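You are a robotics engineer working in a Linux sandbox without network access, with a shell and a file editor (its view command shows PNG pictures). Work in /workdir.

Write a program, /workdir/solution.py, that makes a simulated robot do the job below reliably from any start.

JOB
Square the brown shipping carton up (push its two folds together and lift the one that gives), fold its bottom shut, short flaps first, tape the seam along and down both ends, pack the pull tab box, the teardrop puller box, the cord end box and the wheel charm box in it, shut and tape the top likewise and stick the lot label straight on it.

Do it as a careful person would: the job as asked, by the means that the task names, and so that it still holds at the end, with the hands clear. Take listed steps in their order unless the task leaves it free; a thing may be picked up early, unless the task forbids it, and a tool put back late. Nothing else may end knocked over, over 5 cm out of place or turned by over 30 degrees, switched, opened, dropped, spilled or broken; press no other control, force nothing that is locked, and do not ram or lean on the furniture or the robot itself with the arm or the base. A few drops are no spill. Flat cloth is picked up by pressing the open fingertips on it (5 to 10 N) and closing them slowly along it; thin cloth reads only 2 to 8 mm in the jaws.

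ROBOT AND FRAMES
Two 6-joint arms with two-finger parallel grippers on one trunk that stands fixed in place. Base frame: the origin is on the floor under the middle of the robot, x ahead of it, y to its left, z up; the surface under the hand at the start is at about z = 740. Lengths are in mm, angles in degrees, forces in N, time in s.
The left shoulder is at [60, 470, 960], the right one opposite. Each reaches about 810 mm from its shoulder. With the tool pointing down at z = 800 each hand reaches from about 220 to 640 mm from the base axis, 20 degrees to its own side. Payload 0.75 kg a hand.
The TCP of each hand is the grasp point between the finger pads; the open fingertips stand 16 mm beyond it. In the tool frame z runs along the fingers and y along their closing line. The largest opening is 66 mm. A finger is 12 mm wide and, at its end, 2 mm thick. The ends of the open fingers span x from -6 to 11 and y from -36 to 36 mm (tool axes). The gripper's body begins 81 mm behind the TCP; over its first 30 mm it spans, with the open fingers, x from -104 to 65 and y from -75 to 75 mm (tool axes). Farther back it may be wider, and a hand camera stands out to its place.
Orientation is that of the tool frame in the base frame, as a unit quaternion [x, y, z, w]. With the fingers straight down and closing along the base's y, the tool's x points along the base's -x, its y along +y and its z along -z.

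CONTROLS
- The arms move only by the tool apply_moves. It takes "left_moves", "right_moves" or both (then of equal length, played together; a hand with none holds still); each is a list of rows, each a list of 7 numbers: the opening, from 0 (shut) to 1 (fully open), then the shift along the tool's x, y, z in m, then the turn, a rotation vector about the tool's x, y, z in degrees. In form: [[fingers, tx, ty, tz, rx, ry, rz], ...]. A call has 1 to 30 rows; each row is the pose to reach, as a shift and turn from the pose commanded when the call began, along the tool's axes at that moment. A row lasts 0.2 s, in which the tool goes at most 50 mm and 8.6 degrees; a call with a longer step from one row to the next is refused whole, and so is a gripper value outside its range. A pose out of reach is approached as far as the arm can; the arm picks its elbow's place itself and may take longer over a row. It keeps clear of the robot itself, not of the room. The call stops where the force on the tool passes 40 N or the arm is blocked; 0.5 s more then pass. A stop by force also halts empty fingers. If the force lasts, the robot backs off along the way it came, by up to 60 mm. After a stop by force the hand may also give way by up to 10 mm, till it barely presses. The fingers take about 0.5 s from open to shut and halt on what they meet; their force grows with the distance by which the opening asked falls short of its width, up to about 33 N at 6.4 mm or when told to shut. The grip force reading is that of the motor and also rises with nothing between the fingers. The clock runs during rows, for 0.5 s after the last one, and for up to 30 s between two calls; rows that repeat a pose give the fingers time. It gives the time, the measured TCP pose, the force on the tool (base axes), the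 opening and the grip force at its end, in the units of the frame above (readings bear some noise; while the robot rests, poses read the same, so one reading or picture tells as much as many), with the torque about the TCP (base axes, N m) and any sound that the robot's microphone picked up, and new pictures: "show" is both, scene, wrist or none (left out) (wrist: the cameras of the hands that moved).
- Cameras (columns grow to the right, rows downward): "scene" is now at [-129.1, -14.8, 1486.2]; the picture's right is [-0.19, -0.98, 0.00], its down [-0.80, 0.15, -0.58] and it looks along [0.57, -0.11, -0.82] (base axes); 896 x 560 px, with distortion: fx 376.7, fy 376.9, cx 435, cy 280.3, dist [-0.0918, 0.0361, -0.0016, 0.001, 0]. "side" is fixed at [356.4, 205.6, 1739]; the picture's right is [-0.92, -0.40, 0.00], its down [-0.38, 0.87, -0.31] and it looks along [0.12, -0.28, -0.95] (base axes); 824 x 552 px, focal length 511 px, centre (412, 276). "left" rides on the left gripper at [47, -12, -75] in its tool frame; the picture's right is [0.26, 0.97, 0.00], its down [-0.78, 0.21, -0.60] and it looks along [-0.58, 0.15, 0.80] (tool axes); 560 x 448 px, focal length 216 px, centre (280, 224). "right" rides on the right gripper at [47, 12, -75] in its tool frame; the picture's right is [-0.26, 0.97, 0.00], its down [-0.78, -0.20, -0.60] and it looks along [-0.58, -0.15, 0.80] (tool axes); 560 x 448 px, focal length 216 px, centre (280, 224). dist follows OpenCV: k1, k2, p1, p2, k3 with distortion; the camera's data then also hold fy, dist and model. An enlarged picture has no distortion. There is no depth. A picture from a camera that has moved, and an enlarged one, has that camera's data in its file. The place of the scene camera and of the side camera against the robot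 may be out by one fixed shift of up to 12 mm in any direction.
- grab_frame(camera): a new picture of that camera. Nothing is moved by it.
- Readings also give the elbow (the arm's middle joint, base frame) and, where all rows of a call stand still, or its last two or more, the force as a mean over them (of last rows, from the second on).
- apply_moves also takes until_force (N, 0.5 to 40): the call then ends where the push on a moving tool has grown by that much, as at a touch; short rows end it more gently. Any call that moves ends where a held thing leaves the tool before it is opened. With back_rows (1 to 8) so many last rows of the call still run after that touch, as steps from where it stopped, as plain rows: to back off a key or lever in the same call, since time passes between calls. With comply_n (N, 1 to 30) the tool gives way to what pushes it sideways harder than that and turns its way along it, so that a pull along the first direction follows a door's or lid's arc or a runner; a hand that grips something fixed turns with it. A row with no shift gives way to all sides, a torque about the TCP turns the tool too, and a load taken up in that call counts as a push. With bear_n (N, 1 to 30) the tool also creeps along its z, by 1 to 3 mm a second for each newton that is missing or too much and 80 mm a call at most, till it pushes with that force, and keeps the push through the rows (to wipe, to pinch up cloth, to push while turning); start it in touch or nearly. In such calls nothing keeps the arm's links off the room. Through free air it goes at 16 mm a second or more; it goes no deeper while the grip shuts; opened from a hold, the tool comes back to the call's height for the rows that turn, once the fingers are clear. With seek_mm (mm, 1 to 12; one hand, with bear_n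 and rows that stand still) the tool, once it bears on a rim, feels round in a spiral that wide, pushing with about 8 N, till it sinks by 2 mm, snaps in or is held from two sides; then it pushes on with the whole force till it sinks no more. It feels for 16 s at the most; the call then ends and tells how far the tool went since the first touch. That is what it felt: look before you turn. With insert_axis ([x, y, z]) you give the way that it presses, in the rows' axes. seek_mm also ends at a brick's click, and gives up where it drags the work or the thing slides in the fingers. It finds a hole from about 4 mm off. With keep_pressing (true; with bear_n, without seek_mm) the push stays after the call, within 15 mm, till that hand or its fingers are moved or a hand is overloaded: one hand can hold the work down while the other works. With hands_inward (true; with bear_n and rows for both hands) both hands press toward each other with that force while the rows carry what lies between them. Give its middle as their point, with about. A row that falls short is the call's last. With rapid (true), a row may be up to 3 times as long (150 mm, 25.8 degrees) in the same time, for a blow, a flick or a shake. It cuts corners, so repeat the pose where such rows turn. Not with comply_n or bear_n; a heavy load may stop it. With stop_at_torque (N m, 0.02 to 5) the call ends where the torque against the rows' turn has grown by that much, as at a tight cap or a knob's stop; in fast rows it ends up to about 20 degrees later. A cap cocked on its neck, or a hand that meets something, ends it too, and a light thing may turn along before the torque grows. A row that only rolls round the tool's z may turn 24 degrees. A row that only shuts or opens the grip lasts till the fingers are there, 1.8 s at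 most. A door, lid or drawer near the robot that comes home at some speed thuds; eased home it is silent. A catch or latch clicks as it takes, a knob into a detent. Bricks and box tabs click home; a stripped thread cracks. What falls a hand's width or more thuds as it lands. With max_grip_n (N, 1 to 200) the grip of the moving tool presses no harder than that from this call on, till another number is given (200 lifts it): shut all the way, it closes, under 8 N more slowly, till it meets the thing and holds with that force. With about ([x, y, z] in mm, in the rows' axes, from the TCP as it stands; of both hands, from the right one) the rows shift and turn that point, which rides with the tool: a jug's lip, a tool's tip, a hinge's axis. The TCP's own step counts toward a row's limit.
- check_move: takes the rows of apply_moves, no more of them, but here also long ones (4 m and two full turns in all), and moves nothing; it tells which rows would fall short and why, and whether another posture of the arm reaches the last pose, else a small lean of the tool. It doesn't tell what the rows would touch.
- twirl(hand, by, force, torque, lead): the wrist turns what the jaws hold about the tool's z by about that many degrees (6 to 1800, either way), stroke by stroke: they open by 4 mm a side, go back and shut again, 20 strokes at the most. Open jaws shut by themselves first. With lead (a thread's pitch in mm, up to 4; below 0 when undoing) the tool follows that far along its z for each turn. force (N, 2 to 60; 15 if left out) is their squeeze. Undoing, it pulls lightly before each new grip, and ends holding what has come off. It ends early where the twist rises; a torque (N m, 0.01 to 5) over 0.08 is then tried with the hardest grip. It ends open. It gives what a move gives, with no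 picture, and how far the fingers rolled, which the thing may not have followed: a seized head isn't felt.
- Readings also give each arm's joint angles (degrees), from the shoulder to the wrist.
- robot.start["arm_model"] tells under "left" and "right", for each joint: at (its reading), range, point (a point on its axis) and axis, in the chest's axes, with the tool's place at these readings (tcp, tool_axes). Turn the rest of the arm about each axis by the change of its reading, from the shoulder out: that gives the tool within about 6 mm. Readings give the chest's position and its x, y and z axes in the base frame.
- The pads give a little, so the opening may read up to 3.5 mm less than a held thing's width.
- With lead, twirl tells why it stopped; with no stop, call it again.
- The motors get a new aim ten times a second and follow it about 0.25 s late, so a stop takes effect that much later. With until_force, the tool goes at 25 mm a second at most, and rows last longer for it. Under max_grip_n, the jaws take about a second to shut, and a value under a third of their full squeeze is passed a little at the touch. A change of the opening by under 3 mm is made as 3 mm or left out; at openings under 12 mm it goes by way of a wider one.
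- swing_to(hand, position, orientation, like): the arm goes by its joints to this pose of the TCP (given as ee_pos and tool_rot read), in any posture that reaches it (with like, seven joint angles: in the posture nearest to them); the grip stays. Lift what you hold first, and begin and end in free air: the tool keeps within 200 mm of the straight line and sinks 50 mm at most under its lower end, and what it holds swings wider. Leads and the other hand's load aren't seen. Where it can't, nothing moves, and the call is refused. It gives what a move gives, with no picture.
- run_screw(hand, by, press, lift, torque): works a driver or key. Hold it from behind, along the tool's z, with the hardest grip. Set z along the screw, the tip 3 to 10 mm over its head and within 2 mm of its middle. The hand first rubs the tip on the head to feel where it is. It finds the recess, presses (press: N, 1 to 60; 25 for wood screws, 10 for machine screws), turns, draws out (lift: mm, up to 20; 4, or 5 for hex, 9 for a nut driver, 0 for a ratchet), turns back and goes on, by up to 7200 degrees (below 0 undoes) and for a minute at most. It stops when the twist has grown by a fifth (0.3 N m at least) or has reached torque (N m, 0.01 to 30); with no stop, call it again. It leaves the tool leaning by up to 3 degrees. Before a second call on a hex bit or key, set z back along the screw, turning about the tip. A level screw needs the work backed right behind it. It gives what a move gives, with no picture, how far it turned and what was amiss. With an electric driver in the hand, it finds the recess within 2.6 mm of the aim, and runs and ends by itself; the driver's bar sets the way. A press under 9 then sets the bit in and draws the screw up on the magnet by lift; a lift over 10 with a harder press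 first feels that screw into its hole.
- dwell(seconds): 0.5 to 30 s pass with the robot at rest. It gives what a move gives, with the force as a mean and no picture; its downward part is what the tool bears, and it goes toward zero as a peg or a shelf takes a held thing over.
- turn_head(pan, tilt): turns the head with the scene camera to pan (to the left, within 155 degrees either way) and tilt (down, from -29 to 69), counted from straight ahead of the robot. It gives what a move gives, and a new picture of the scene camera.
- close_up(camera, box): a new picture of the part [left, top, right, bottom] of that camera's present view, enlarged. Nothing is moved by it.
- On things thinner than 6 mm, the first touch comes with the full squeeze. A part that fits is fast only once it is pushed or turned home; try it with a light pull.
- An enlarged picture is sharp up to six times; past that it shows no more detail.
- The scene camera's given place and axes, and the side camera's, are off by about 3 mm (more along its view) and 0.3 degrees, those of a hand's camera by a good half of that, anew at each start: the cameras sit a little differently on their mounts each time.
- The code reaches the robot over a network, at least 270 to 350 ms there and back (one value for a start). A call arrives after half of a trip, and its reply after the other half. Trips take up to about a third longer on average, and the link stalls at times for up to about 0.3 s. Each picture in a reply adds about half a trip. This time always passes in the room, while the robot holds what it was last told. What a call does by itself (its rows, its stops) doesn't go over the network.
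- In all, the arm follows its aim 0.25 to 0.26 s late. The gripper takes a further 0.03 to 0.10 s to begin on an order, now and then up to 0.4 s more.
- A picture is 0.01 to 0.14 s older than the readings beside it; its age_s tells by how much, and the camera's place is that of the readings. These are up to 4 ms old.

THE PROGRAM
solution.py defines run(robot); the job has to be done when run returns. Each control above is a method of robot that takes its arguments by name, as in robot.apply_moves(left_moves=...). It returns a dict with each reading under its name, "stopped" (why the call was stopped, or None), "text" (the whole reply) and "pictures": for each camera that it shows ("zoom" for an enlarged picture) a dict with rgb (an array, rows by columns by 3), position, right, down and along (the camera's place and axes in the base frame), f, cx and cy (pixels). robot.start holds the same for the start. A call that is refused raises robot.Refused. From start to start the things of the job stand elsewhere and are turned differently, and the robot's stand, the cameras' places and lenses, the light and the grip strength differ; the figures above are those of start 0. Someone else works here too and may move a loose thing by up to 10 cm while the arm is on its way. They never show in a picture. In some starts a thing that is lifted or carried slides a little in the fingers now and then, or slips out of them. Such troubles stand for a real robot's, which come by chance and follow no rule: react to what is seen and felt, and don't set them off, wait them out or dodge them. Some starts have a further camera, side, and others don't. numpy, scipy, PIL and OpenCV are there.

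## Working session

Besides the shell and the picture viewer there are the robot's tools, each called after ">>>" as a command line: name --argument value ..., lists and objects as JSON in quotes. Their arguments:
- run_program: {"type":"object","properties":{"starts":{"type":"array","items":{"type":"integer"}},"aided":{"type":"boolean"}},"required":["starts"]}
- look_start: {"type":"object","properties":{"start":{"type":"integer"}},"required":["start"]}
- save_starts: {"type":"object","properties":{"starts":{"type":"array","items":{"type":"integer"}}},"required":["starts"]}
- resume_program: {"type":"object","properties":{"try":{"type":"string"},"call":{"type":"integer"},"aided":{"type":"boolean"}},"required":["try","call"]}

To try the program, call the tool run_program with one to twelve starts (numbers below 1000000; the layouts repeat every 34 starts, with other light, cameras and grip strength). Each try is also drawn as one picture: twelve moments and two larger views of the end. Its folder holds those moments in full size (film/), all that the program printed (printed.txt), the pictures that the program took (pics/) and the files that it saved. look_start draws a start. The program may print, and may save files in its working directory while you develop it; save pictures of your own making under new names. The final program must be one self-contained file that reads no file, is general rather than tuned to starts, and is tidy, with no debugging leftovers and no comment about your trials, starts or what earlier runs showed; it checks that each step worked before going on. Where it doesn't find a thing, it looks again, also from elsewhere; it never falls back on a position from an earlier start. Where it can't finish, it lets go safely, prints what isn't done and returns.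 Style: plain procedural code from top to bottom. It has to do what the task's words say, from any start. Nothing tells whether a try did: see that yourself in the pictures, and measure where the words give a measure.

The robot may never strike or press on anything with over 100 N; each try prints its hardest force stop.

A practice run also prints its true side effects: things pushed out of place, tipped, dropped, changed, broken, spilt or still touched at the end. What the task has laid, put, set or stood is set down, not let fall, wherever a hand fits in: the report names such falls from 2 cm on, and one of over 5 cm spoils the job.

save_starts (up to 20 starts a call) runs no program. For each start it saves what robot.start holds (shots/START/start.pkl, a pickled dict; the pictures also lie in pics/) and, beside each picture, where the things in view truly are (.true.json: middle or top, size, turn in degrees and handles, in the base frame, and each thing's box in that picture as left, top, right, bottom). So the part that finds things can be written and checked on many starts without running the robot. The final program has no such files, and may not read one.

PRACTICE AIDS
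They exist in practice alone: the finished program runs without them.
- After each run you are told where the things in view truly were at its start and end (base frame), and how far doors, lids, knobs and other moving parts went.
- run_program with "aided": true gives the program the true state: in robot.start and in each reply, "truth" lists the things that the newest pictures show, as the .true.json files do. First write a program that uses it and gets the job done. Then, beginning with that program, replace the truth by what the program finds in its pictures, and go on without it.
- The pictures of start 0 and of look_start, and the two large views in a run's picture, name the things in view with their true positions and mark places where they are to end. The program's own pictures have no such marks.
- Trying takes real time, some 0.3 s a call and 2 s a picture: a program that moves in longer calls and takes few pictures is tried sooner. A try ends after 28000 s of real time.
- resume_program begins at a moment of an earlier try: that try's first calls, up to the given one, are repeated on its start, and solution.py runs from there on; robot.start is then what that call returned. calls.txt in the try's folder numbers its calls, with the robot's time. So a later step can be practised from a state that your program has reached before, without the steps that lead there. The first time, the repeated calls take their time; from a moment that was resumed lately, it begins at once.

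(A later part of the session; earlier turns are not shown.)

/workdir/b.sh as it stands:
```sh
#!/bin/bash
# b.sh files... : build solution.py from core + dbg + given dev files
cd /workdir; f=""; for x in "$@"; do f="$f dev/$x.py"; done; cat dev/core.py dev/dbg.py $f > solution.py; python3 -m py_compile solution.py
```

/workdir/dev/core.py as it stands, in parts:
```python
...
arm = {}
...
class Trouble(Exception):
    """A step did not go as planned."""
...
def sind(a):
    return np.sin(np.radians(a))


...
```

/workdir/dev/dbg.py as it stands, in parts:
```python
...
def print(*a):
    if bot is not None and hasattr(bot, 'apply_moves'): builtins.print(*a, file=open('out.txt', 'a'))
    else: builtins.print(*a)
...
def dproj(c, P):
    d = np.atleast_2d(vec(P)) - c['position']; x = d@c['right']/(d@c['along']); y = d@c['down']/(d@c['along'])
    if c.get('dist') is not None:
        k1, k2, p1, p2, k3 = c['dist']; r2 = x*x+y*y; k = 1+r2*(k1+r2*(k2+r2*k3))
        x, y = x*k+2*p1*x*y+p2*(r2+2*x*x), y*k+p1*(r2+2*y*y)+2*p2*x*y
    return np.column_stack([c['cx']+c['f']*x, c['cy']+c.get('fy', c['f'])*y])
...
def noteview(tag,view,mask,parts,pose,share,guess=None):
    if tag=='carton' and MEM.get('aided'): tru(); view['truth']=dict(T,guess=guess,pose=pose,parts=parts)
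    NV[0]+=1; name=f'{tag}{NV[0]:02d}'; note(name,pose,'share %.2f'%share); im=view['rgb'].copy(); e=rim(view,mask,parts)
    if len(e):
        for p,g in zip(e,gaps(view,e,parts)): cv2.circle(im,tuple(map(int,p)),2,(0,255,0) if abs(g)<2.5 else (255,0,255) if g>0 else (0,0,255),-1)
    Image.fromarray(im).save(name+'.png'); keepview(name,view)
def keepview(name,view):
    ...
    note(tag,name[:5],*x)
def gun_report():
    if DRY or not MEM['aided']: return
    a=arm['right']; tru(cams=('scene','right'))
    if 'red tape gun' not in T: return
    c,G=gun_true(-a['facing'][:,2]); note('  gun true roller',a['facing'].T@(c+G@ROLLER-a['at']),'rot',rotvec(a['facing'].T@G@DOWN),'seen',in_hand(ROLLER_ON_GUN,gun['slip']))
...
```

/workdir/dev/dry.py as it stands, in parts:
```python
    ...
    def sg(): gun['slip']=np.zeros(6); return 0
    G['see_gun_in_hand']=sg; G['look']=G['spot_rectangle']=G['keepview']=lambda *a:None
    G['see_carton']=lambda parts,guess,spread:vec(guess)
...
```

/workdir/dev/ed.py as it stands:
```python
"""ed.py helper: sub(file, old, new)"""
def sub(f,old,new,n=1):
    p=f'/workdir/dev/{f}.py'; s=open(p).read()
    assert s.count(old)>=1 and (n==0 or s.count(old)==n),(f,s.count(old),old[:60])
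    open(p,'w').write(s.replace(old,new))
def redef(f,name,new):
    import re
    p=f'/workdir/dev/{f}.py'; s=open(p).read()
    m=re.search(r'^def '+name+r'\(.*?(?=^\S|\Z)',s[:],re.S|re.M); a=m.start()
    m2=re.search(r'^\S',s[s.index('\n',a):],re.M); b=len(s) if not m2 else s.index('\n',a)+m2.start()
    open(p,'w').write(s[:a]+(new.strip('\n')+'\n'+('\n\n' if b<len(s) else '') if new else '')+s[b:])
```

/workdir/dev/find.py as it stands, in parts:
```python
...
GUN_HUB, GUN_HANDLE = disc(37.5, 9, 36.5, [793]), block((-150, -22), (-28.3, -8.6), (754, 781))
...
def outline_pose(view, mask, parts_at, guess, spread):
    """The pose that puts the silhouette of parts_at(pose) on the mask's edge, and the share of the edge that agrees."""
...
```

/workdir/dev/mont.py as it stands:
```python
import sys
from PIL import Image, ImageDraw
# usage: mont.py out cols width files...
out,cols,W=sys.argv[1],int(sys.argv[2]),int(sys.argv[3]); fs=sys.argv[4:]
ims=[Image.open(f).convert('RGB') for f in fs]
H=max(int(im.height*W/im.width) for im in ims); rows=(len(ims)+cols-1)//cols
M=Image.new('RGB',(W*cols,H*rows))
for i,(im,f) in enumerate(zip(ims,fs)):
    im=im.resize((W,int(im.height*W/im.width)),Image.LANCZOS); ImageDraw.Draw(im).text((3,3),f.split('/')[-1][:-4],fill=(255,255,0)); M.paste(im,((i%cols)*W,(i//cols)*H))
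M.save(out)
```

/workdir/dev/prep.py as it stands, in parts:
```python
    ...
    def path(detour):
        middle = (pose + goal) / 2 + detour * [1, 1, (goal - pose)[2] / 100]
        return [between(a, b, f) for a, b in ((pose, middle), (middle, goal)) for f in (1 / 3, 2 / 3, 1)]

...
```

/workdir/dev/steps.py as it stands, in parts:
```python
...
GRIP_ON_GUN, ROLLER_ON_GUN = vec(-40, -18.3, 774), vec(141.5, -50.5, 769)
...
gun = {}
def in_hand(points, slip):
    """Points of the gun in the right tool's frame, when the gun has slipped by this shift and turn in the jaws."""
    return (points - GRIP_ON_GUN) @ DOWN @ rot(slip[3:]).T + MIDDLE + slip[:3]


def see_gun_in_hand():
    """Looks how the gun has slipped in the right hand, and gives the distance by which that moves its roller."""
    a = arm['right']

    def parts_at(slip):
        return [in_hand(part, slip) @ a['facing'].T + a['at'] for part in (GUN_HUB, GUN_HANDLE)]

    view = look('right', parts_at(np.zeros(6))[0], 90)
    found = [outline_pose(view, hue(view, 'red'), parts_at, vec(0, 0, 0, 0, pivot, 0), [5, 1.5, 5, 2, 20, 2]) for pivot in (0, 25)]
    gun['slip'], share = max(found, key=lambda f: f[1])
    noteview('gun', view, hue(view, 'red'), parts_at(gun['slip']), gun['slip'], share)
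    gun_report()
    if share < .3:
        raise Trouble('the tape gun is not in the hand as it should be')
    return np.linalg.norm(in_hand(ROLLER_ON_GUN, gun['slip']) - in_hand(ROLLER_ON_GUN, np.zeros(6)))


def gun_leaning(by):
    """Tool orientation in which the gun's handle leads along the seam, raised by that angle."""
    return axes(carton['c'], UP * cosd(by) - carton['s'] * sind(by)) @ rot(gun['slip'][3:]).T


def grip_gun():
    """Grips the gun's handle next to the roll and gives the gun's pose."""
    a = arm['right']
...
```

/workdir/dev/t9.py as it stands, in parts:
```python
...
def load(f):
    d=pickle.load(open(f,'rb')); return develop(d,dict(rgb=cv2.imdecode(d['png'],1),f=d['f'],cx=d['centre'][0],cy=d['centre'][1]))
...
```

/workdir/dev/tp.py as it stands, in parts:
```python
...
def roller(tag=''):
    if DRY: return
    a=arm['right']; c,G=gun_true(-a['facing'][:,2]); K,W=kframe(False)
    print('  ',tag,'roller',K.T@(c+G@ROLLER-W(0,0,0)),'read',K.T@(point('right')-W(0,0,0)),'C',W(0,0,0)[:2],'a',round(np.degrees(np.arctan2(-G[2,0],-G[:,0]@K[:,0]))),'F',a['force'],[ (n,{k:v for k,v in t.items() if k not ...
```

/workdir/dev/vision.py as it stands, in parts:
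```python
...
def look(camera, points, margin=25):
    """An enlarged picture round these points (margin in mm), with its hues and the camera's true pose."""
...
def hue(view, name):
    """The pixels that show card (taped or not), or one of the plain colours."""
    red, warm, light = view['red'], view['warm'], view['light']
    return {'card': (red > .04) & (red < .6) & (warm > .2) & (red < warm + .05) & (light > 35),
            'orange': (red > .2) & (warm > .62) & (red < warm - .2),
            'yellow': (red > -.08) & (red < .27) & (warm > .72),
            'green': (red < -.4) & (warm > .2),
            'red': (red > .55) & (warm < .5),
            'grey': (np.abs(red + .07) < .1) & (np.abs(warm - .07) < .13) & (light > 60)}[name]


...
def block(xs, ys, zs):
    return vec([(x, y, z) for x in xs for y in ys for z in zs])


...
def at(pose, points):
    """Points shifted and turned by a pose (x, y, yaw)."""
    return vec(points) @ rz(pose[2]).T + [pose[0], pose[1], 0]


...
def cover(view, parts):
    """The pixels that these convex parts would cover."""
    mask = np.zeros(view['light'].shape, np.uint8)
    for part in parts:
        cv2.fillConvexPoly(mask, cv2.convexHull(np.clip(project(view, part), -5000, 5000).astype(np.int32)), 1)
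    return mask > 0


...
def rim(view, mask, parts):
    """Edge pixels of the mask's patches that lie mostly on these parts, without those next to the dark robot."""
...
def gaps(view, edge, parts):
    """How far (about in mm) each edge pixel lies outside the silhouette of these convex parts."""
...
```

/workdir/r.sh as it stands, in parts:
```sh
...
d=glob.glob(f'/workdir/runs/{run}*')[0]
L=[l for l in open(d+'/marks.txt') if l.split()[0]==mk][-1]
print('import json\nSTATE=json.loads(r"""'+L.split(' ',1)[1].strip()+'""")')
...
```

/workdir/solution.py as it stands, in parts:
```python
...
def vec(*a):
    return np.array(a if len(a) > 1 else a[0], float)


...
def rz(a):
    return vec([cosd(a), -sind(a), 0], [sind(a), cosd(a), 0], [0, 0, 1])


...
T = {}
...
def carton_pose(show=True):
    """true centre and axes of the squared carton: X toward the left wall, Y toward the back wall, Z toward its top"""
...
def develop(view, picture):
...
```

View /workdir/start0/pics/000_scene.png

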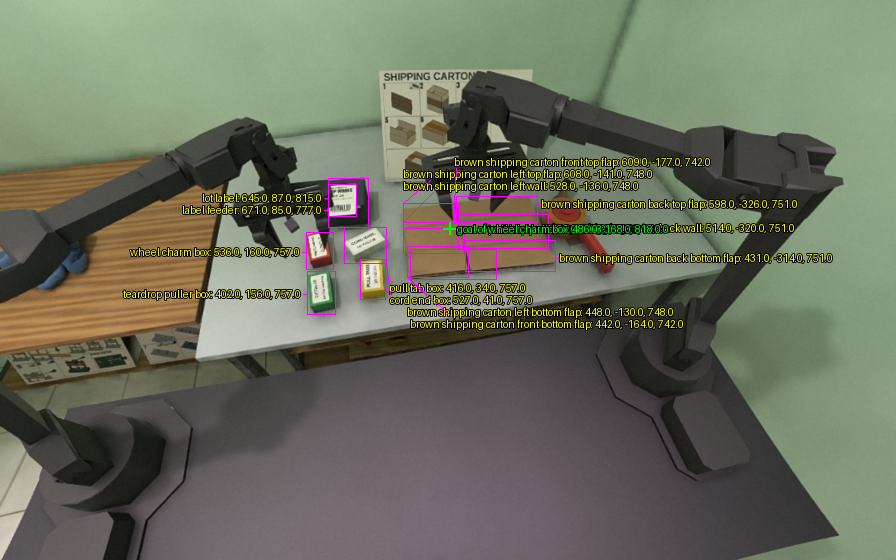

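```bash
cd /workdir && cat dev/t9.py && python3 - <<'P'
import pickle,glob
for f in sorted(glob.glob('runs/067_start18/carton*.pkl')):
    d=pickle.load(open(f,'rb')); t=d['truth']
    print(f[-12:],len(t['pose']),t['parts'][0][:,2].max().round(),t['pose'].round(1),[k[2:] for k in t if k.startswith('C')].__len__())
P
python3 dev/mont.py v/a.png 3 520 runs/067_start18/carton{06,08,11,14,21,24}.png
```

```text
import sys,pickle,glob,numpy as np,cv2
G={'__name__':'sol'}; exec(compile(open('/workdir/solution.py').read(),'solution.py','exec'),G); globals().update({k:v for k,v in G.items() if k not in('print','__name__')})
G['noteview']=lambda tag,view,mask,parts,pose,share,guess=None:print('   ',pose,'%.2f'%share)
def load(f):
    d=pickle.load(open(f,'rb')); return develop(d,dict(rgb=cv2.imdecode(d['png'],1),f=d['f'],cx=d['centre'][0],cy=d['centre'][1]))
import time
for f,fn,g,sp in (('29/carton08',partial(standing,height=909),(378,-88,21,0),[40,40,15,4]),('29/carton08',partial(standing,height=909),(440,-30,0,0),[40,40,15,4]),('29/carton06',partial(standing,height=982),(385,-45,0,0),[40,40,15,4]),('15/carton06',partial(standing,height=982),(405,-45,0,0),[40,40,15,4]),('6/carton08',partial(standing,height=982),(385,-45,0,0),[40,40,15,4]),
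   ('6/carton04',tube,(460,-228,-26,86),[40,40,20,5]),('6/carton05',tube,(460,-228,-26,86),[40,40,20,5]),('6/carton01',tube,(440,-245,-29,40),[10,10,5,15])):
    t=time.time(); print(f,end=''); carton_in(load(f'/workdir/runs/066_start{f}.pkl'),fn,vec(g),sp); print('      t %.1f'%(time.time()-t))
class B: pass
b=B(); b.start=pickle.load(open('/workdir/shots/29/start.pkl','rb')); start_arms(b)
print([[round(lip_room(p,y)) for y in LIP_PLACES] for p in ((464,-149,-28),(440,-220,-27))])
carton01.pkl 4 755.0 [ 467.8 -225.7  -30.7    3.9] 11
carton02.pkl 4 844.0 [ 455.1 -238.6  -33.9   40.4] 12
carton03.pkl 4 896.0 [ 464.2 -230.9  -29.9   82.5] 11
carton04.pkl 4 897.0 [ 472.  -224.6  -27.    88.7] 11
carton05.pkl 4 897.0 [ 471.  -224.7  -26.7   88.4] 10
carton06.pkl 4 897.0 [ 471.2 -229.4  -26.2   89.9] 11
carton07.pkl 4 982.0 [388.4 -49.3   0.6  -2.6] 4
carton08.pkl 4 982.0 [384.3 -82.7  16.6   0.5] 11
carton09.pkl 4 982.0 [383.9 -84.   19.2  -1.3] 11
carton11.pkl 4 909.0 [381.6 -71.   18.7  -4. ] 10
carton14.pkl 4 909.0 [380.9 -71.5  18.8  -3.7] 4
carton15.pkl 4 909.0 [370.7  48.4  -3.   -0.6] 9
carton16.pkl 4 909.0 [369.2  48.7  -2.5  -0.7] 11
carton17.pkl 4 909.0 [367.2  49.   -3.3  -0.5] 10
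carton18.pkl 4 909.0 [367.2  49.3  -3.2  -0.5] 10
carton19.pkl 4 909.0 [367.6  49.4  -3.3  -0.5] 11
carton20.pkl 4 909.0 [377.3 -85.8  19.4  -1.8] 11
carton21.pkl 4 909.0 [378.4 -86.   20.   -1.6] 11
carton22.pkl 4 909.0 [379.  -86.8  20.5  -1.2] 11
carton24.pkl 4 836.0 [381.7 -79.7  21.8  -2.7] 11
carton27.pkl 4 836.0 [381.9 -79.5  22.3  -2.5] 1
```

View /workdir/v/a.png

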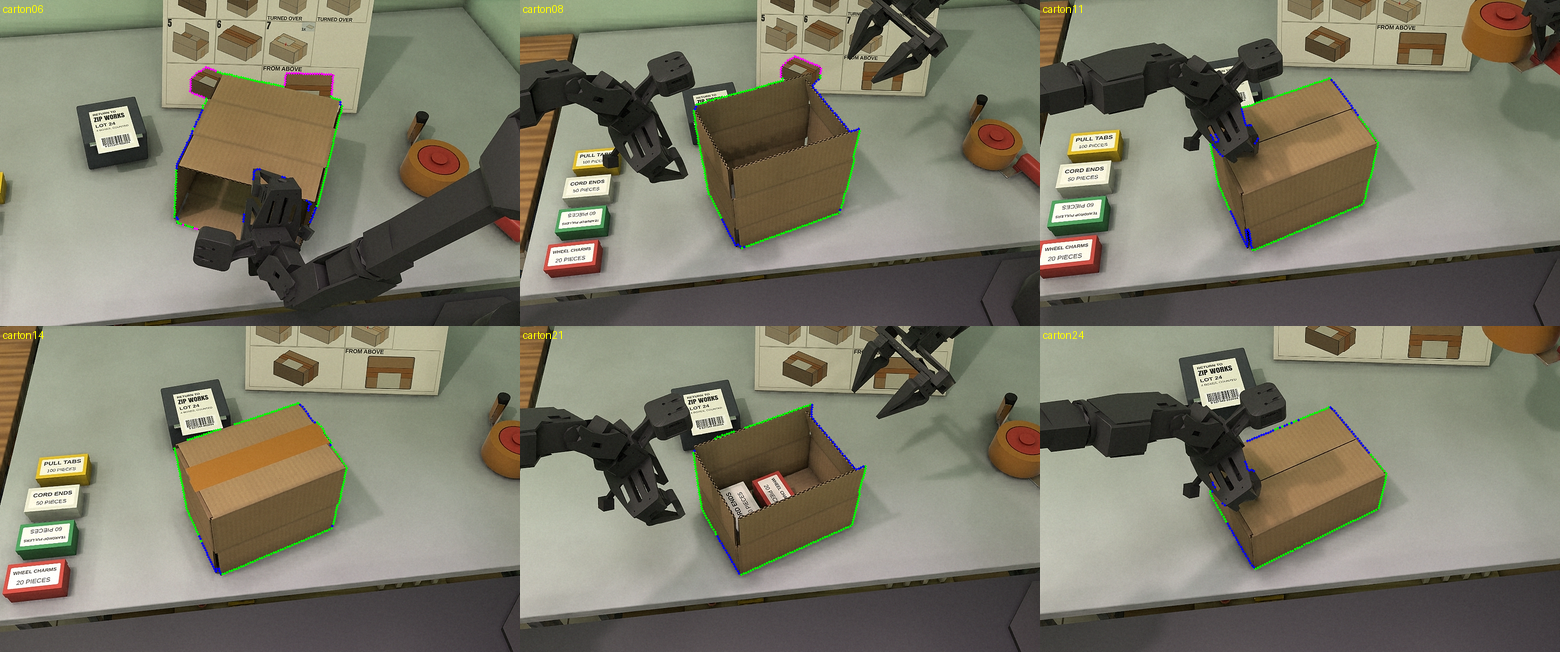

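```bash
cd /workdir && cat > dev/t10.py <<'P'
import sys,pickle,glob,numpy as np,cv2
G={'__name__':'sol'}; exec(compile(open('/workdir/solution.py').read(),'solution.py','exec'),G); globals().update({k:v for k,v in G.items() if k not in('print','__name__')})
def load(f):
    d=pickle.load(open(f,'rb')); return develop(d,dict(rgb=cv2.imdecode(d['png'],1),f=d['f'],cx=d['centre'][0],cy=d['centre'][1]))
def true_pose(t):
    T.clear(); T.update({k:v for k,v in t.items() if k.startswith('C')}); G['tru']=lambda *a,**k:None
    c,F=carton_pose(False); sx=F[:,0]*np.sign(F[1,0]); return vec(c[0],c[1],np.degrees(np.arctan2(-sx[0],sx[1])))
if __name__=='__main__':
  for n in ('17',):
    v=load(f'/workdir/runs/067_start18/carton{n}.pkl'); t=v['truth']; p=true_pose(t); print(p,t['pose'])
    for k,x in t.items():
        if k.startswith('C'):
            L=lambda q:(rz(p[2]).T@(vec(q)-[p[0],p[1],0])).round(1)
            print(k,x.get('size'),L(x.get('centre',x.get('top'))),'piv',L(x['pivot']) if 'pivot' in x else '',x.get('now'))
P
python3 dev/t10.py
```

```text
[372.9  50.3  -2.3] [367.2  49.   -3.3  -0.5]
C [220.0, 91.0, 4.0] [ 76.2   0.7 787. ] piv  None
C inside [208.0, 138.0] [ -0.9   1.6 748. ] piv  None
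C left top flap None [  0.7 111.8 867. ] piv [  0.7 111.8 829. ] 0.0
C left wall None [  0.7 111.8 787. ] piv [-74.2 108.8 787. ] 88.6
C front top flap None [ 76.2   0.7 871. ] piv [ 76.2   0.7 833. ] 0.1
C left bottom flap None [  1.2  73.8 745. ] piv [  0.7 111.8 746. ] 89.8
C back top flap None [-78.9  -0.5 871. ] piv [-77.9  -0.4 833. ] -1.5
C front bottom flap None [ 38.1   1.2 742. ] piv [ 76.2   0.7 742. ] 90.2
C back wall None [-77.9  -0.4 787. ] piv [ -76.6 -110.5  787. ] 91.4
C back bottom flap None [-38.8  -1.9 742. ] piv [-77.9  -0.4 742. ] 90.0
```

```bash
cd /workdir && cat > dev/t11.py <<'P'
exec(open('/workdir/dev/t10.py').read().split("if __name__")[0])
from scipy.optimize import least_squares
def ring(a,b,c,d,zs): return np.vstack([block((-a,a),(-b,b),zs),block((-c,c),(-d,d),zs)])
def model(D,shape,kind):
    W,Lw,We,L,Lf,Wf,fl,lid,Ws,z0=D
    legs=kind in('both','bottom'); z=741+z0+(73 if legs else 0)
    P=[ring(W,Lw,We,L,(z+(0 if legs else 3),z+91))]
    P+=[ring(W,Lf,Wf,L,[741+z0])] if legs else [block((-Ws,Ws),(-Lf,Lf),[741+z0])]
    P+=[ring(W,Lf,Wf,L,[z+91+fl])] if kind in('both','open') else [block((-Ws,Ws),(-Lf,Lf),[z+91+lid])]
    b=np.vstack(P); return [at(shape,b+np.outer(b[:,0],[0,sind(shape[3]),0]))]
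V=[]
for st in (18,0):
    legs=True
    for f in sorted(glob.glob(f'/workdir/runs/067_start{st}/carton*.pkl')):
        v=load(f); t=v['truth']; P=t['parts'][0]; h=P[:,2].max().round()
        if h not in (982,909,836): continue
        up='C inside' in t and t['C inside']['top'][2]<760
        kind={982:'both',836:'shut'}.get(h) or ('open' if up else 'bottom')
        e=rim(v,hue(v,'card'),t['parts']); e=e[np.abs(gaps(v,e,t['parts']))<10]
        V.append((v,e,kind,t['pose'],f))
D0=vec(78.5,110,75,114,106,70,76,4,77,0)
def res(x):
    return np.concatenate([gaps(v,e,model(x[:10],x[10+4*i:14+4*i],k)) for i,(v,e,k,p,f) in enumerate(V)]+[(x[:10]-D0)*.3])
x0=np.r_[D0,np.concatenate([p for v,e,k,p,f in V])]
S=np.zeros((len(res(x0)),len(x0)),bool); S[:,:10]=1; r=0
for i,(v,e,*_) in enumerate(V): S[r:r+len(e),10+4*i:14+4*i]=1; r+=len(e)
x=least_squares(res,x0,loss='cauchy',f_scale=1,jac_sparsity=S,max_nfev=40).x; print(x[:10])
for i,(v,e,k,p,f) in enumerate(V):
    q=x[10+4*i:14+4*i]; g=gaps(v,e,model(x[:10],q,k)); t=v['truth']
    try: tp=true_pose(t)
    except Exception: tp=np.full(3,np.nan)
    print(f[-18:-4],k,'old',p[:3]-tp,p[3].round(1),'new',q[:3]-tp,q[3].round(1),'wall',t.get('C left wall',{}).get('now'),'%.2f %.2f'%(np.mean(np.abs(gaps(v,e,t['parts']))<2.5),np.mean(np.abs(g)<2.5)))
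P
python3 dev/t11.py 2>&1 | grep -v Warn
```

```text
[ 77.7 110.   77.  111.9 107.4  70.4  75.8   3.2  77.2  -0.2]
art18/carton07 both old [-4.6 -1.3  0.9] -2.6 new [-5.  -0.4  0.2] -3.0 wall None 0.60 0.95
art18/carton08 both old [-5.2  2.  -0.3] 0.5 new [-4.9  1.8 -1. ] 3.4 wall 93.7 0.87 0.95
art18/carton09 both old [-4.4  1.5  1. ] -1.3 new [-4.5  2.  -0.3] 1.3 wall 91.6 0.84 0.96
art18/carton11 bottom old [-5.8  2.2  0.4] -4.0 new [-5.4  1.3  1.1] -1.8 wall 88.6 0.78 0.95
art18/carton14 bottom old [-5.6  1.1 -0.4] -3.7 new [-5.4  0.6 -0.2] -1.5 wall None 0.86 0.95
art18/carton15 open old [-6.3 -1.2 -1.2] -0.6 new [-6.7 -0.  -0.9] 1.2 wall 88.6 0.63 0.96
art18/carton16 open old [-5.5 -1.3 -0.9] -0.7 new [-5.9  0.1 -0.6] 1.0 wall 88.6 0.69 0.96
art18/carton17 open old [-5.7 -1.3 -1. ] -0.5 new [-6.  -0.  -0.7] 1.2 wall 88.6 0.67 0.96
art18/carton18 open old [-5.7 -1.  -1. ] -0.5 new [-6.   0.1 -0.7] 1.2 wall 88.6 0.68 0.96
art18/carton19 open old [-4.7 -0.9 -0.7] -0.5 new [-5.5  0.3 -0.4] 1.3 wall 88.6 0.60 0.94
art18/carton20 bottom old [-6.6  3.  -1.2] -1.8 new [-6.1  2.3 -0.5] 0.3 wall 88.6 0.79 0.94
art18/carton21 bottom old [-5.7  1.8 -0.7] -1.6 new [-5.8  1.6 -0.5] 0.3 wall 88.6 0.87 0.95
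art18/carton22 bottom old [-5.2  1.  -0.2] -1.2 new [-5.6  1.  -0.4] 0.1 wall 88.6 0.82 0.92
art18/carton24 shut old [-6.   2.2 -0.6] -2.7 new [-6.5  1.5  0. ] -0.5 wall 90.1 0.64 0.97
art18/carton27 shut old [nan nan nan] -2.5 new [nan nan nan] -0.5 wall None 0.60 0.95
tart0/carton06 both old [-1.1 -2.6  0.8] -0.5 new [-1.7 -3.2  0.6] -1.3 wall None 0.48 0.92
tart0/carton07 both old [-2.4 -2.7  0.8] -2.6 new [-1.9 -2.9  0.4] -0.2 wall 90.6 0.79 0.92
tart0/carton08 both old [-1.9 -3.1  0.9] -2.4 new [-1.6 -3.1  0.3] 0.1 wall 90.8 0.80 0.95
tart0/carton10 bottom old [-2.  -3.6  1.9] -5.1 new [-1.3 -4.2  2.2] -2.8 wall 88.6 0.72 0.91
tart0/carton13 bottom old [-4.8 -4.   0.9] -4.7 new [-3.9 -4.6  0.9] -2.3 wall None 0.83 0.90
tart0/carton14 open old [-3.3 -6.4 -0.8] -0.7 new [-3.9 -5.3 -0.4] 0.3 wall 88.6 0.56 0.83
tart0/carton15 open old [-3.  -7.4 -0.5] -0.1 new [-3.6 -5.7 -0.2] 0.2 wall 88.6 0.55 0.81
tart0/carton16 open old [-3.3 -7.  -0.8] -0.9 new [-3.9 -6.1 -0.5] 0.1 wall 88.6 0.56 0.79
tart0/carton17 open old [-4.   0.9 -0.6] 1.6 new [-4.2 -1.1 -0.6] 2.7 wall 88.6 0.83 0.93
tart0/carton18 open old [-3.2  1.2 -0.3] 2.0 new [-3.7 -0.8 -0.3] 3.1 wall 88.6 0.72 0.88
tart0/carton19 bottom old [-5.1  1.9  0.3] 0.9 new [-3.6  0.5  0. ] 2.1 wall 88.5 0.83 0.74
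tart0/carton20 bottom old [-3.1 -4.5  0.3] -3.6 new [-2.2 -4.6 -0.1] -2.0 wall 88.5 0.83 0.82
tart0/carton21 bottom old [-1.8 -5.3  0.1] -3.2 new [-1.8 -4.8 -0.1] -2.0 wall 88.5 0.82 0.88
tart0/carton24 shut old [-2.8 -3.5  1. ] -2.4 new [-3.4 -4.1  0.6] -1.6 wall 90.3 0.52 0.84
```

```bash
cd /workdir && ls runs/067_start*/gun*.png | tr '\n' ' '; grep -h -A1 '\] gun[0-9]' runs/067_start{0,6,27,18}/out.txt | grep -v '^--' | sed 's/  */ /g' | cut -c1-130 | paste - - | sed 's/\[[0-9]*\] gun true//' ; python3 dev/mont.py v/a.png 3 480 runs/067_start18/gun{10,12,13}.png $(ls runs/067_start6/gun*.png | head -1) $(ls runs/067_start27/gun*.png | head -1) $(ls runs/067_start0/gun*.png | head -2 | tail -1)
```

```text
runs/067_start0/gun09.png runs/067_start0/gun11.png runs/067_start0/gun12.png runs/067_start0/gun22.png runs/067_start0/gun23.png runs/067_start0/gun25.png runs/067_start18/gun10.png runs/067_start18/gun12.png runs/067_start18/gun13.png runs/067_start18/gun23.png runs/067_start18/gun25.png runs/067_start18/gun26.png runs/067_start27/gun09.png runs/067_start27/gun10.png runs/067_start27/gun11.png runs/067_start6/gun09.png runs/067_start6/gun10.png runs/067_start6/gun11.png [618] gun09 [-0. 0.1 -2.2 0.1 5.2 -0.2] share 0.69	 roller [-181.4 -33.3 17.8] rot [-1.5 4.5 0.8] seen [-177.9 -31.6 19.2]
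[638] gun11 [-2.8 -0.1 -1.7 -0.2 9.4 -1.6] share 0.72	 roller [-173.4 -37.2 46.7] rot [ 0.6 12.8 0.1] seen [-179.3 -27.4 33. ]
[748] gun12 [-2. 0. -2.6 -0.4 5.7 -0.2] share 0.75	 roller [-178. -41.1 34.7] rot [-3.1 8.4 1.2] seen [-179.7 -31.5 20.6]
[1175] gun22 [ 6.8 0.1 -0.5 -0.3 20.3 -0. ] share 0.59	 roller [-180.7 -31. 45.7] rot [ 0.1 13.1 0. ] seen [-159.1 -31.9 67.4]
[1201] gun23 [-0.1 0.1 -0.5 0.1 3.4 -0.1] share 0.75	 roller [-182.4 -32.1 12.3] rot [-0.9 2.5 0.3] seen [-178.5 -31.9 15.3]
[1222] gun25 [-0.1 -0.3 -1.5 0.1 28.1 -0.3] share 0.50	 roller [-161.7 -36.2 90.1] rot [-0.3 26. -0.1] seen [-155.5 -31.8 88.4]
[580] gun09 [ 5. 0. -0.8 0. 22.1 -0.2] share 0.64	 roller [-178.2 -33.4 46.7] rot [-1.8 13.1 0.2] seen [-158.9 -31.7 72.1]
[608] gun10 [ 5.6 0.1 -0.5 0.1 23.6 -0.2] share 0.47	 roller [-177.6 -34. 43.9] rot [-0. 12.8 0. ] seen [-156.4 -31.5 76.8]
[634] gun11 [ 2.8 -0.1 -3.1 -0.4 22.4 -0. ] share 0.53	 roller [-179.9 -33.7 42.9] rot [ 0.1 13. 0.1] seen [-160.5 -32. 71. ]
[479] gun09 [-0.5 0.4 -0.1 0.5 13.5 -0.3] share 0.65	 roller [-174.4 -31.8 40.7] rot [ 2.4 12.2 -0.5] seen [-173.5 -31.3 46.8]
[501] gun10 [ 4.3 0.2 0.8 -0.2 16. -0.2] share 0.62	 roller [-176.1 -31.5 40.8] rot [ 2.6 11.8 -0.6] seen [-166.4 -31.4 55.6]
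[524] gun11 [ 4.2 0.1 0.7 -0.3 17.7 -0. ] share 0.64	 roller [-176.1 -33.5 38.2] rot [ 4.8 11.9 -0.2] seen [-164.6 -31.8 61. ]
[591] gun10 [-0.1 0.7 -1.4 -0.7 2.3 0.2] share 0.71	 roller [-181.3 -38. 10.7] rot [0.9 2.3 0.3] seen [-178.7 -31.9 11.2]
[610] gun12 [-1.8 0.4 -0.6 -1.2 2.7 -0.2] share 0.73	 roller [-176.1 -28.2 16.7] rot [0.2 2.3 0. ] seen [-180.4 -31. 13.7]
[711] gun13 [-0.8 0.7 -2.2 -0.9 -0.5 0.5] share 0.69	 roller [-177. -32.2 14.4] rot [-1.5 1.5 1.1] seen [-179.5 -32.9 1.6]
[1109] gun23 [-1. 0.7 -2.2 -0.3 0.1 0.1] share 0.78	 roller [-182.6 -36.8 3.6] rot [-0.5 -0.1 0. ] seen [-179.9 -31.8 3.2]
[1128] gun25 [-2.7 0.5 -1.6 -0.5 0.5 -0.1] share 0.72	 roller [-178.6 -29.3 9.1] rot [0.5 0.2 0. ] seen [-181.7 -31.2 5.2]
[1228] gun26 [-2.1 0.7 -3.1 -1. -1.3 0.2] share 0.72	 roller [-178.2 -34.4 15.4] rot [0.2 2.4 1.5] seen [-181.1 -32. -1.7]
```

View /workdir/v/a.png

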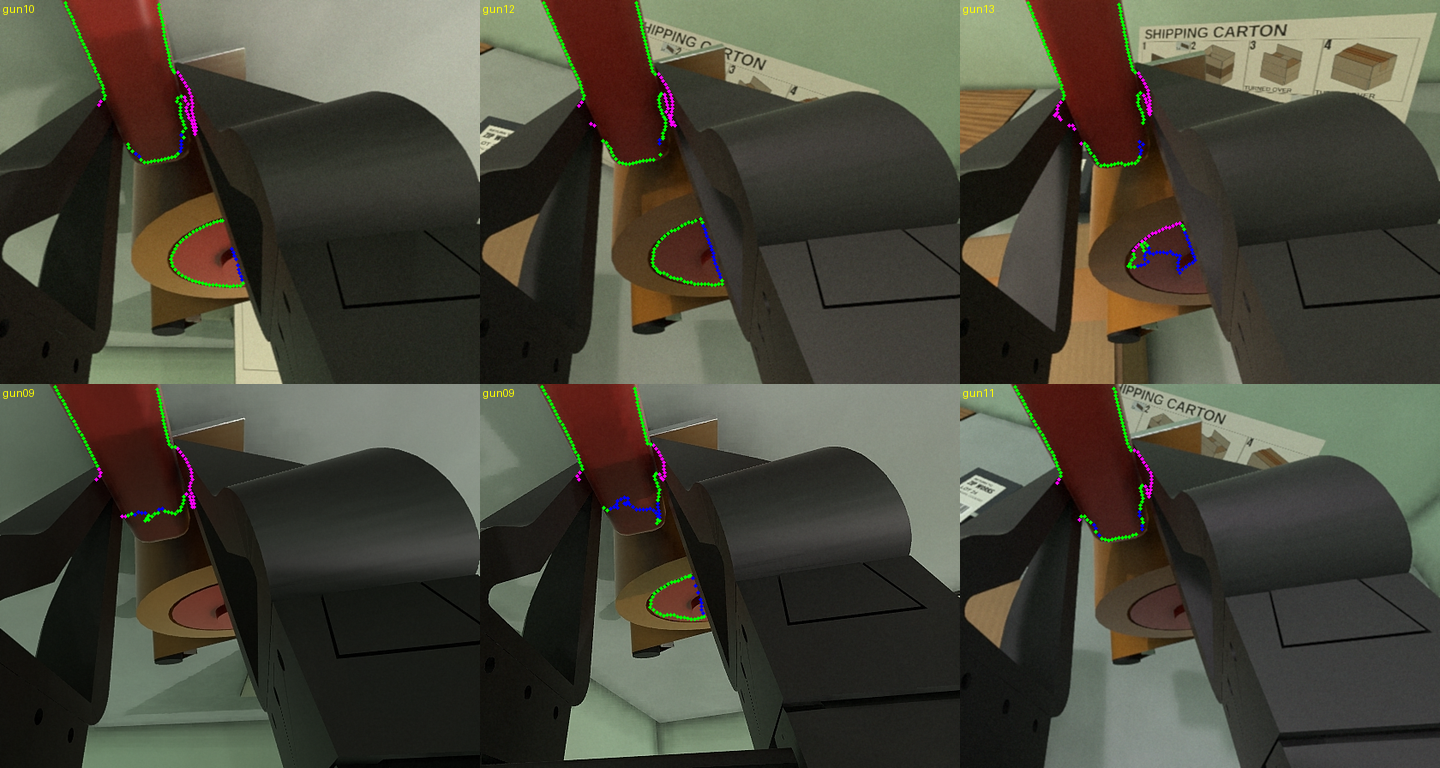

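```bash
cd /workdir && cat > /tmp/e.py <<'P'
import sys; sys.path.insert(0,'/workdir/dev')
from ed import *
sub('vision',"""            'red': (red > .55) & (warm < .5),
""","""            'red': (red > .55) & (warm < .5),
            'pink': (red > .2) & (red > warm + .1) & (light > 22),
""")
redef('steps','see_gun_in_hand','''
def see_gun_in_hand():
    """Looks how the gun has slipped in the right hand, and gives the distance by which that moves its roller."""
    a = arm['right']

    def parts_at(slip):
        return [in_hand(part, slip) @ a['facing'].T + a['at'] for part in (GUN_HUB, GUN_HANDLE)]

    view = look('right', parts_at(np.zeros(6))[0], 90)
    return gun_in(view, parts_at)


def gun_in(view, parts_at):
    a = arm['right']
    finger = cover(view, [block((-150, 8), (8, 80), (-70, 150)) @ a['facing'].T + a['at']])
    view['light'][finger] = 0
    found = [outline_pose(view, hue(view, 'pink'), parts_at, vec(0, 0, 0, 0, pivot, 0), [5, .7, 2, 1, 20, 1]) for pivot in (0, 18)]
    gun['slip'], share = max(found, key=lambda f: f[1])
    noteview('gun', view, hue(view, 'pink'), parts_at(gun['slip']), gun['slip'], share)
    gun_report()
    if share < .3:
        raise Trouble('the tape gun is not in the hand as it should be')
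    return np.linalg.norm(in_hand(ROLLER_ON_GUN, gun['slip']) - in_hand(ROLLER_ON_GUN, np.zeros(6)))
''')
P
python3 /tmp/e.py && ./b.sh vision find steps prep m2 && cat > dev/t12.py <<'P'
exec(open('/workdir/dev/t10.py').read().split("if __name__")[0])
import json,zlib,base64,os,re
os.makedirs('/tmp/g',exist_ok=True); os.chdir('/tmp/g'); G['gun_report']=G['note']=G['keepview']=lambda *a:None
for d in sys.argv[1:]:
  for d in sorted(glob.glob(f'/workdir/runs/{d}')):
    if not glob.glob(d+'/gun*.pkl'): continue
    st=pickle.loads(zlib.decompress(base64.b64decode(json.loads(open(d+'/marks.txt').readline().split(' ',1)[1])['blob']))); eye=st['eyes']['right']
    tr=re.findall(r'gun true roller (.*?) seen',open(d+'/out.txt').read())
    for f,t in zip(sorted(glob.glob(d+'/gun*.pkl')),tr):
        v=load(f); R=v['axes']@eye['axes'].T; a=arm['right']=dict(facing=R,at=v['position']-R@eye['position'])
        try: gun_in(v,lambda slip:[in_hand(part, slip) @ a['facing'].T + a['at'] for part in (GUN_HUB, GUN_HANDLE)])
        except Trouble as e: print(e)
        print(f[-13:-4],gun['slip'],in_hand(ROLLER_ON_GUN,gun['slip']),'true',re.sub(' +',' ',t))
P
python3 dev/t12.py '067_start*' && python3 dev/mont.py v/a.png 4 380 /tmp/g/gun{02,04,06,09,12,13,16,18}.png
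```

```text
rt0/gun09 [-2.  -0.4 -1.3 -0.1  4.9 -0.3] [-180.1  -31.6   19.2] true [-181.4 -33.3 17.8] rot [-1.5 4.5 0.8]
rt0/gun11 [-5.9 -0.1 -1.1 -0.1 14.6 -0.3] [-177.9  -31.4   49.7] true [-173.4 -37.2 46.7] rot [ 0.6 12.8 0.1]
rt0/gun12 [-3.5 -0.3 -1.3 -0.1  7.4 -0. ] [-180.4  -32.4   27.1] true [-178. -41.1 34.7] rot [-3.1 8.4 1.2]
rt0/gun22 [-5.3  0.2 -0.4 -0.  15.2 -0.2] [-176.8  -31.5   51.9] true [-180.7 -31. 45.7] rot [ 0.1 13.1 0. ]
rt0/gun23 [-1.7 -0.2 -0.4 -0.1  3.8 -0. ] [-180.   -32.3   16.6] true [-182.4 -32.1 12.3] rot [-0.9 2.5 0.3]
rt0/gun25 [-6.3  0.2 -0.5 -0.1 27.5 -0.3] [-162.7  -30.9   87.8] true [-161.7 -36.2 90.1] rot [-0.3 26. -0.1]
t18/gun10 [-1.8  0.  -0.2 -0.   1.7  0. ] [-180.5  -32.3   10.3] true [-181.3 -38. 10.7] rot [0.9 2.3 0.3]
t18/gun12 [-2.5 -0.  -0.4 -0.1  2.  -0. ] [-181.2  -32.2   10.9] true [-176.1 -28.2 16.7] rot [0.2 2.3 0. ]
t18/gun13 [-2.9 -0.2 -0.3 -0.2 -0.   0.8] [-181.4  -35.     4.8] true [-177. -32.2 14.4] rot [-1.5 1.5 1.1]
t18/gun23 [-3.  -0.  -0.7  0.  -0.5 -0.1] [-182.1  -31.8    2.7] true [-182.6 -36.8 3.6] rot [-0.5 -0.1 0. ]
t18/gun25 [-3.7 -0.  -0.8 -0.  -0.3 -0.2] [-182.8  -31.5    3.2] true [-178.6 -29.3 9.1] rot [0.5 0.2 0. ]
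t18/gun26 [-4.6 -0.1 -1.  -0.  -0.8  0. ] [-183.7  -32.3    1.4] true [-178.2 -34.4 15.4] rot [0.2 2.4 1.5]
t27/gun09 [-2.9  0.1 -0.1 -0.  12.4 -0.2] [-176.7  -31.4   43.9] true [-174.4 -31.8 40.7] rot [ 2.4 12.2 -0.5]
t27/gun10 [-3.1  0.1 -0.2 -0.  11.4 -0.2] [-177.6  -31.4   40.8] true [-176.1 -31.5 40.8] rot [ 2.6 11.8 -0.6]
t27/gun11 [-4.   0.1 -0.3 -0.  12.6 -0.2] [-177.7  -31.3   44.1] true [-176.1 -33.5 38.2] rot [ 4.8 11.9 -0.2]
rt6/gun09 [-4.7 -0.1 -0.9 -0.1 16.8 -0.3] [-174.7  -31.5   56.3] true [-178.2 -33.4 46.7] rot [-1.8 13.1 0.2]
rt6/gun10 [-4.7 -0.1 -0.9 -0.  17.7 -0.1] [-173.6  -31.8   59.1] true [-177.6 -34. 43.9] rot [-0. 12.8 0. ]
rt6/gun11 [-8.3 -0.1 -1.5 -0.  18.9 -0.3] [-176.   -31.4   62.2] true [-179.9 -33.7 42.9] rot [ 0.1 13. 0.1]
```

View /workdir/v/a.png

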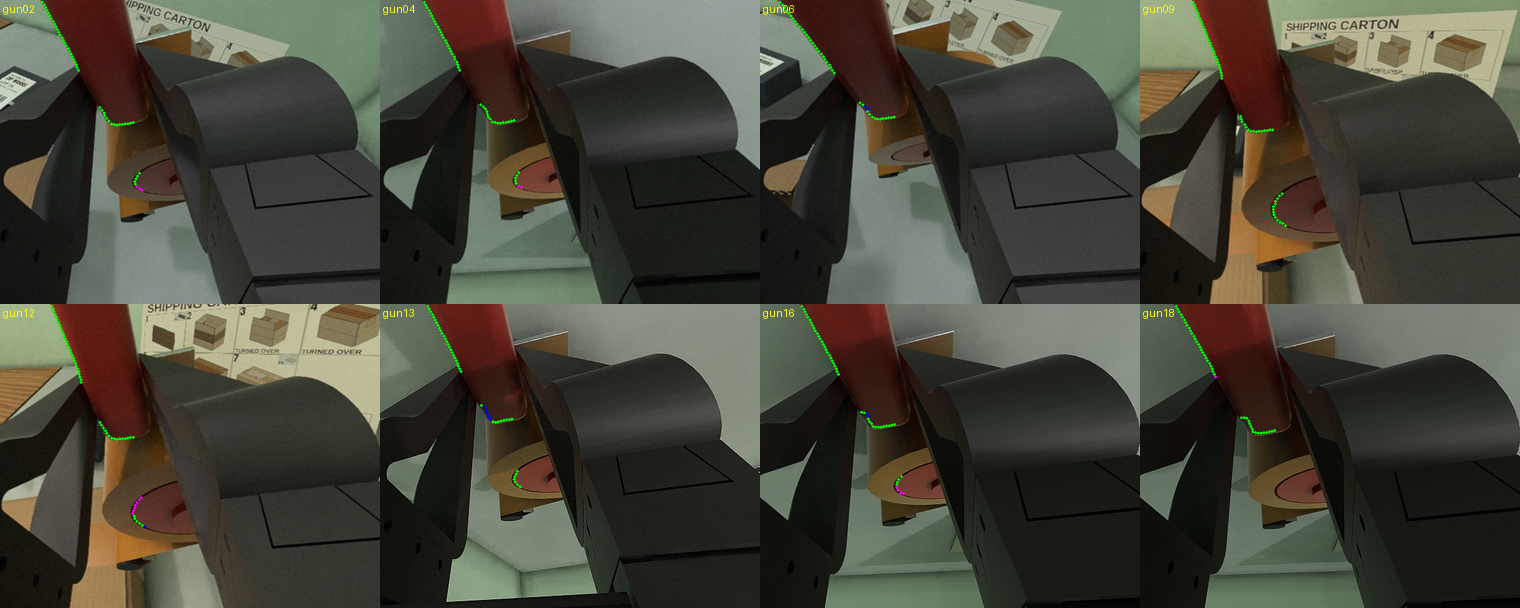

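```bash
cd /workdir && python3 - <<'P'
import sys; sys.path.insert(0,'/workdir/dev')
from ed import *
sub('steps',"block((-150, 8), (8, 80), (-70, 150))","block((-150, -25), (27, 120), (-24, -14))")
P
./b.sh vision find steps prep m2; python3 dev/t12.py '067_start*' && python3 dev/mont.py v/a.png 4 380 /tmp/g/gun{02,06,12,18}.png
```

```text
rt0/gun09 [-0.8 -0.  -2.  -1.   5.1 -0.3] [-178.8  -31.    19.7] true [-181.4 -33.3 17.8] rot [-1.5 4.5 0.8]
rt0/gun11 [-4.5 -0.2 -1.7 -0.7 13.3 -0.3] [-177.6  -31.2   45.2] true [-173.4 -37.2 46.7] rot [ 0.6 12.8 0.1]
rt0/gun12 [-2.4 -0.3 -2.1 -1.   8.3  0.8] [-178.3  -34.9   29.5] true [-178. -41.1 34.7] rot [-3.1 8.4 1.2]
rt0/gun22 [-3.4  0.1 -1.3 -1.  13.6 -0.2] [-176.1  -30.9   46.8] true [-180.7 -31. 45.7] rot [ 0.1 13.1 0. ]
rt0/gun23 [ 0.1  0.2 -1.2 -1.   3.8 -0.1] [-178.3  -31.4   16.2] true [-182.4 -32.1 12.3] rot [-0.9 2.5 0.3]
rt0/gun25 [-6.7  0.5 -0.4 -0.2 28.8  0.2] [-160.7  -32.    91.6] true [-161.7 -36.2 90.1] rot [-0.3 26. -0.1]
t18/gun10 [-0.6  0.4 -1.1 -0.8  2.2  0.1] [-179.2  -31.9   11.5] true [-181.3 -38. 10.7] rot [0.9 2.3 0.3]
t18/gun12 [-1.6  0.4 -1.3 -0.8  3.   0.2] [-180.   -32.2   13.6] true [-176.1 -28.2 16.7] rot [0.2 2.3 0. ]
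t18/gun13 [-2.   0.3 -1.3 -1.2  1.   1. ] [-180.3  -34.9    7.5] true [-177. -32.2 14.4] rot [-1.5 1.5 1.1]
t18/gun23 [-1.5  0.5 -1.7 -0.9 -0.  -0.1] [-180.6  -31.3    3.6] true [-182.6 -36.8 3.6] rot [-0.5 -0.1 0. ]
t18/gun25 [-3.4  0.5 -1.6 -0.7  2.1  0.1] [-182.1  -32.    10.4] true [-178.6 -29.3 9.1] rot [0.5 0.2 0. ]
t18/gun26 [-3.5  0.1 -1.6 -0.9  2.4  1.3] [-181.4  -35.9   11.6] true [-178.2 -34.4 15.4] rot [0.2 2.4 1.5]
t27/gun09 [-1.8  0.4 -0.6 -0.8 13.6  0.1] [-174.5  -31.7   47.3] true [-174.4 -31.8 40.7] rot [ 2.4 12.2 -0.5]
t27/gun10 [-1.3  0.4 -0.6 -0.7 13.  -0. ] [-174.4  -31.4   45.5] true [-176.1 -31.5 40.8] rot [ 2.6 11.8 -0.6]
t27/gun11 [-1.5  0.3 -1.  -0.8 13.3 -0.1] [-174.5  -31.2   46. ] true [-176.1 -33.5 38.2] rot [ 4.8 11.9 -0.2]
rt6/gun09 [-2.4 -0.4 -1.9 -0.9 13.6 -0.4] [-175.3  -31.1   46.2] true [-178.2 -33.4 46.7] rot [-1.8 13.1 0.2]
rt6/gun10 [-2.  -0.4 -2.3 -1.  13.4 -0.5] [-175.   -30.6   45.3] true [-177.6 -34. 43.9] rot [-0. 12.8 0. ]
rt6/gun11 [-7.4  0.2 -1.6 -0.4 20.8  0.1] [-172.6  -32.1   67.8] true [-179.9 -33.7 42.9] rot [ 0.1 13. 0.1]
```

View /workdir/v/a.png

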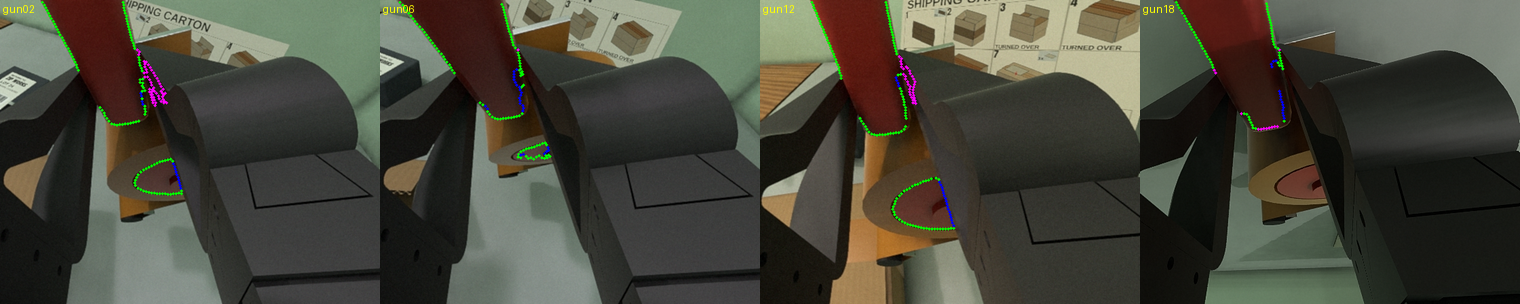

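```bash
cd /workdir && for r in runs/066_start{29,6,9,15,0,18} runs/067_start{0,9,18,6,27}; do echo -n "${r:5}: "; grep -h -E '\] lip [0-9]|did not open' $r/out.txt | sed 's/\[[0-9]*\] lip //' | tr '\n' ';' | cut -c1-90; grep -h hold_lip $r/log.txt | grep -B1 -A0 -E 'hold_lip:[0-9]+ l' | grep -v feel | awk '{k=$3; print}' | grep -E 'F\[.* (1[0-9]|2[0-9])\]' | tail -2 | sed -E 's/.* l (\[[^]]*\]) (e\[[^]]*\]).*(F\[[^]]*\]).*/   \1 \2 \3/' | tr '\n' ' '; echo; done; cat dev/sweep.py; python3 - <<'P'
import pickle,numpy as np
L=pickle.load(open('/workdir/dev/layouts.pkl','rb'))
g=np.array([L[n]['tape gun'] for n in L]); print(g.min(0),g.max(0)); g=np.array([L[n]['label'] for n in L]); print(g.min(0),g.max(0))
P
```

```text
066_start29: 743.7 6.5 2.9;

066_start6: 744.0 6.5 3.1;

066_start9: 741.0 6.5 3.3;741.3 6.5 2.8;

066_start15: 741.8 6.5 2.8;

066_start0: 
066_start18: 
067_start0: 740.4 6.5 3.3;
   [359 -130 744] e[-2 -2 -0] F[-4 17 6]    [359 -130 742] e[1.4 -3.6 1.8] F[3 -12 9] 
067_start9: 740.5 6.5 2.9;
   [357 -79 743] e[0.3 -3.4 -0.3] F[3 -8 14] 
067_start18: 741.5 6.5 -0.2;741.5 7.5 1.5;741.4 6.5 2.8;
   [358 -125 748] e[-0.6 -0.4 1.2] F[3 -6 -8]    [376 -135 744] e[2.4 -2 0.6] F[1 -4 11] 
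067_start6: 743.9 6.5 3.1;

067_start27: 740.0 6.5 3.3;
   [361 -111 744] e[-1.6 -3 2.1] F[-3 2 3]    [361 -111 743] e[0.9 -2.8 0.5] F[5 -14 12] 
"""hand point cloud (tool frame)"""
import numpy as np
def _b(xs,ys,zs,d=8):
    g=lambda a:np.linspace(a[0],a[1],int(abs(a[1]-a[0])/d)+2)
    P=np.array([(x,y,z) for x in g(xs) for y in g(ys) for z in g(zs)]); return P
def cloud(g=1):
    P=[_b((-22,30),(-75,75),(-108,-81)),_b((45,65),(-15,15),(-95,-73)),_b((-104,0),(-22,22),(-140,-100)),_b((-30,30),(-30,30),(-200,-108),15)]
    for z in np.arange(16,-82,-6):
        f=np.clip((16-z)/74,0,1); t=2+min(16-z,60)*.36
        for s in(1,-1): P.append(_b((-3-25*f,8+20*f),(s*33*g,s*(33*g+t)),(z,z)))
    return np.vstack(P)
[ 391.68145959 -639.82826147  -12.44153294] [ 545.89970826 -395.80924509   26.68653653]
[554.  15. -18.] [704. 215.  16.]grep: runs/066_start29/log.txt: No such file or directory
grep: runs/066_start6/log.txt: No such file or directory
grep: runs/066_start9/log.txt: No such file or directory
grep: runs/066_start15/log.txt: No such file or directory
grep: runs/066_start0/log.txt: No such file or directory
grep: runs/066_start18/log.txt: No such file or directory
```

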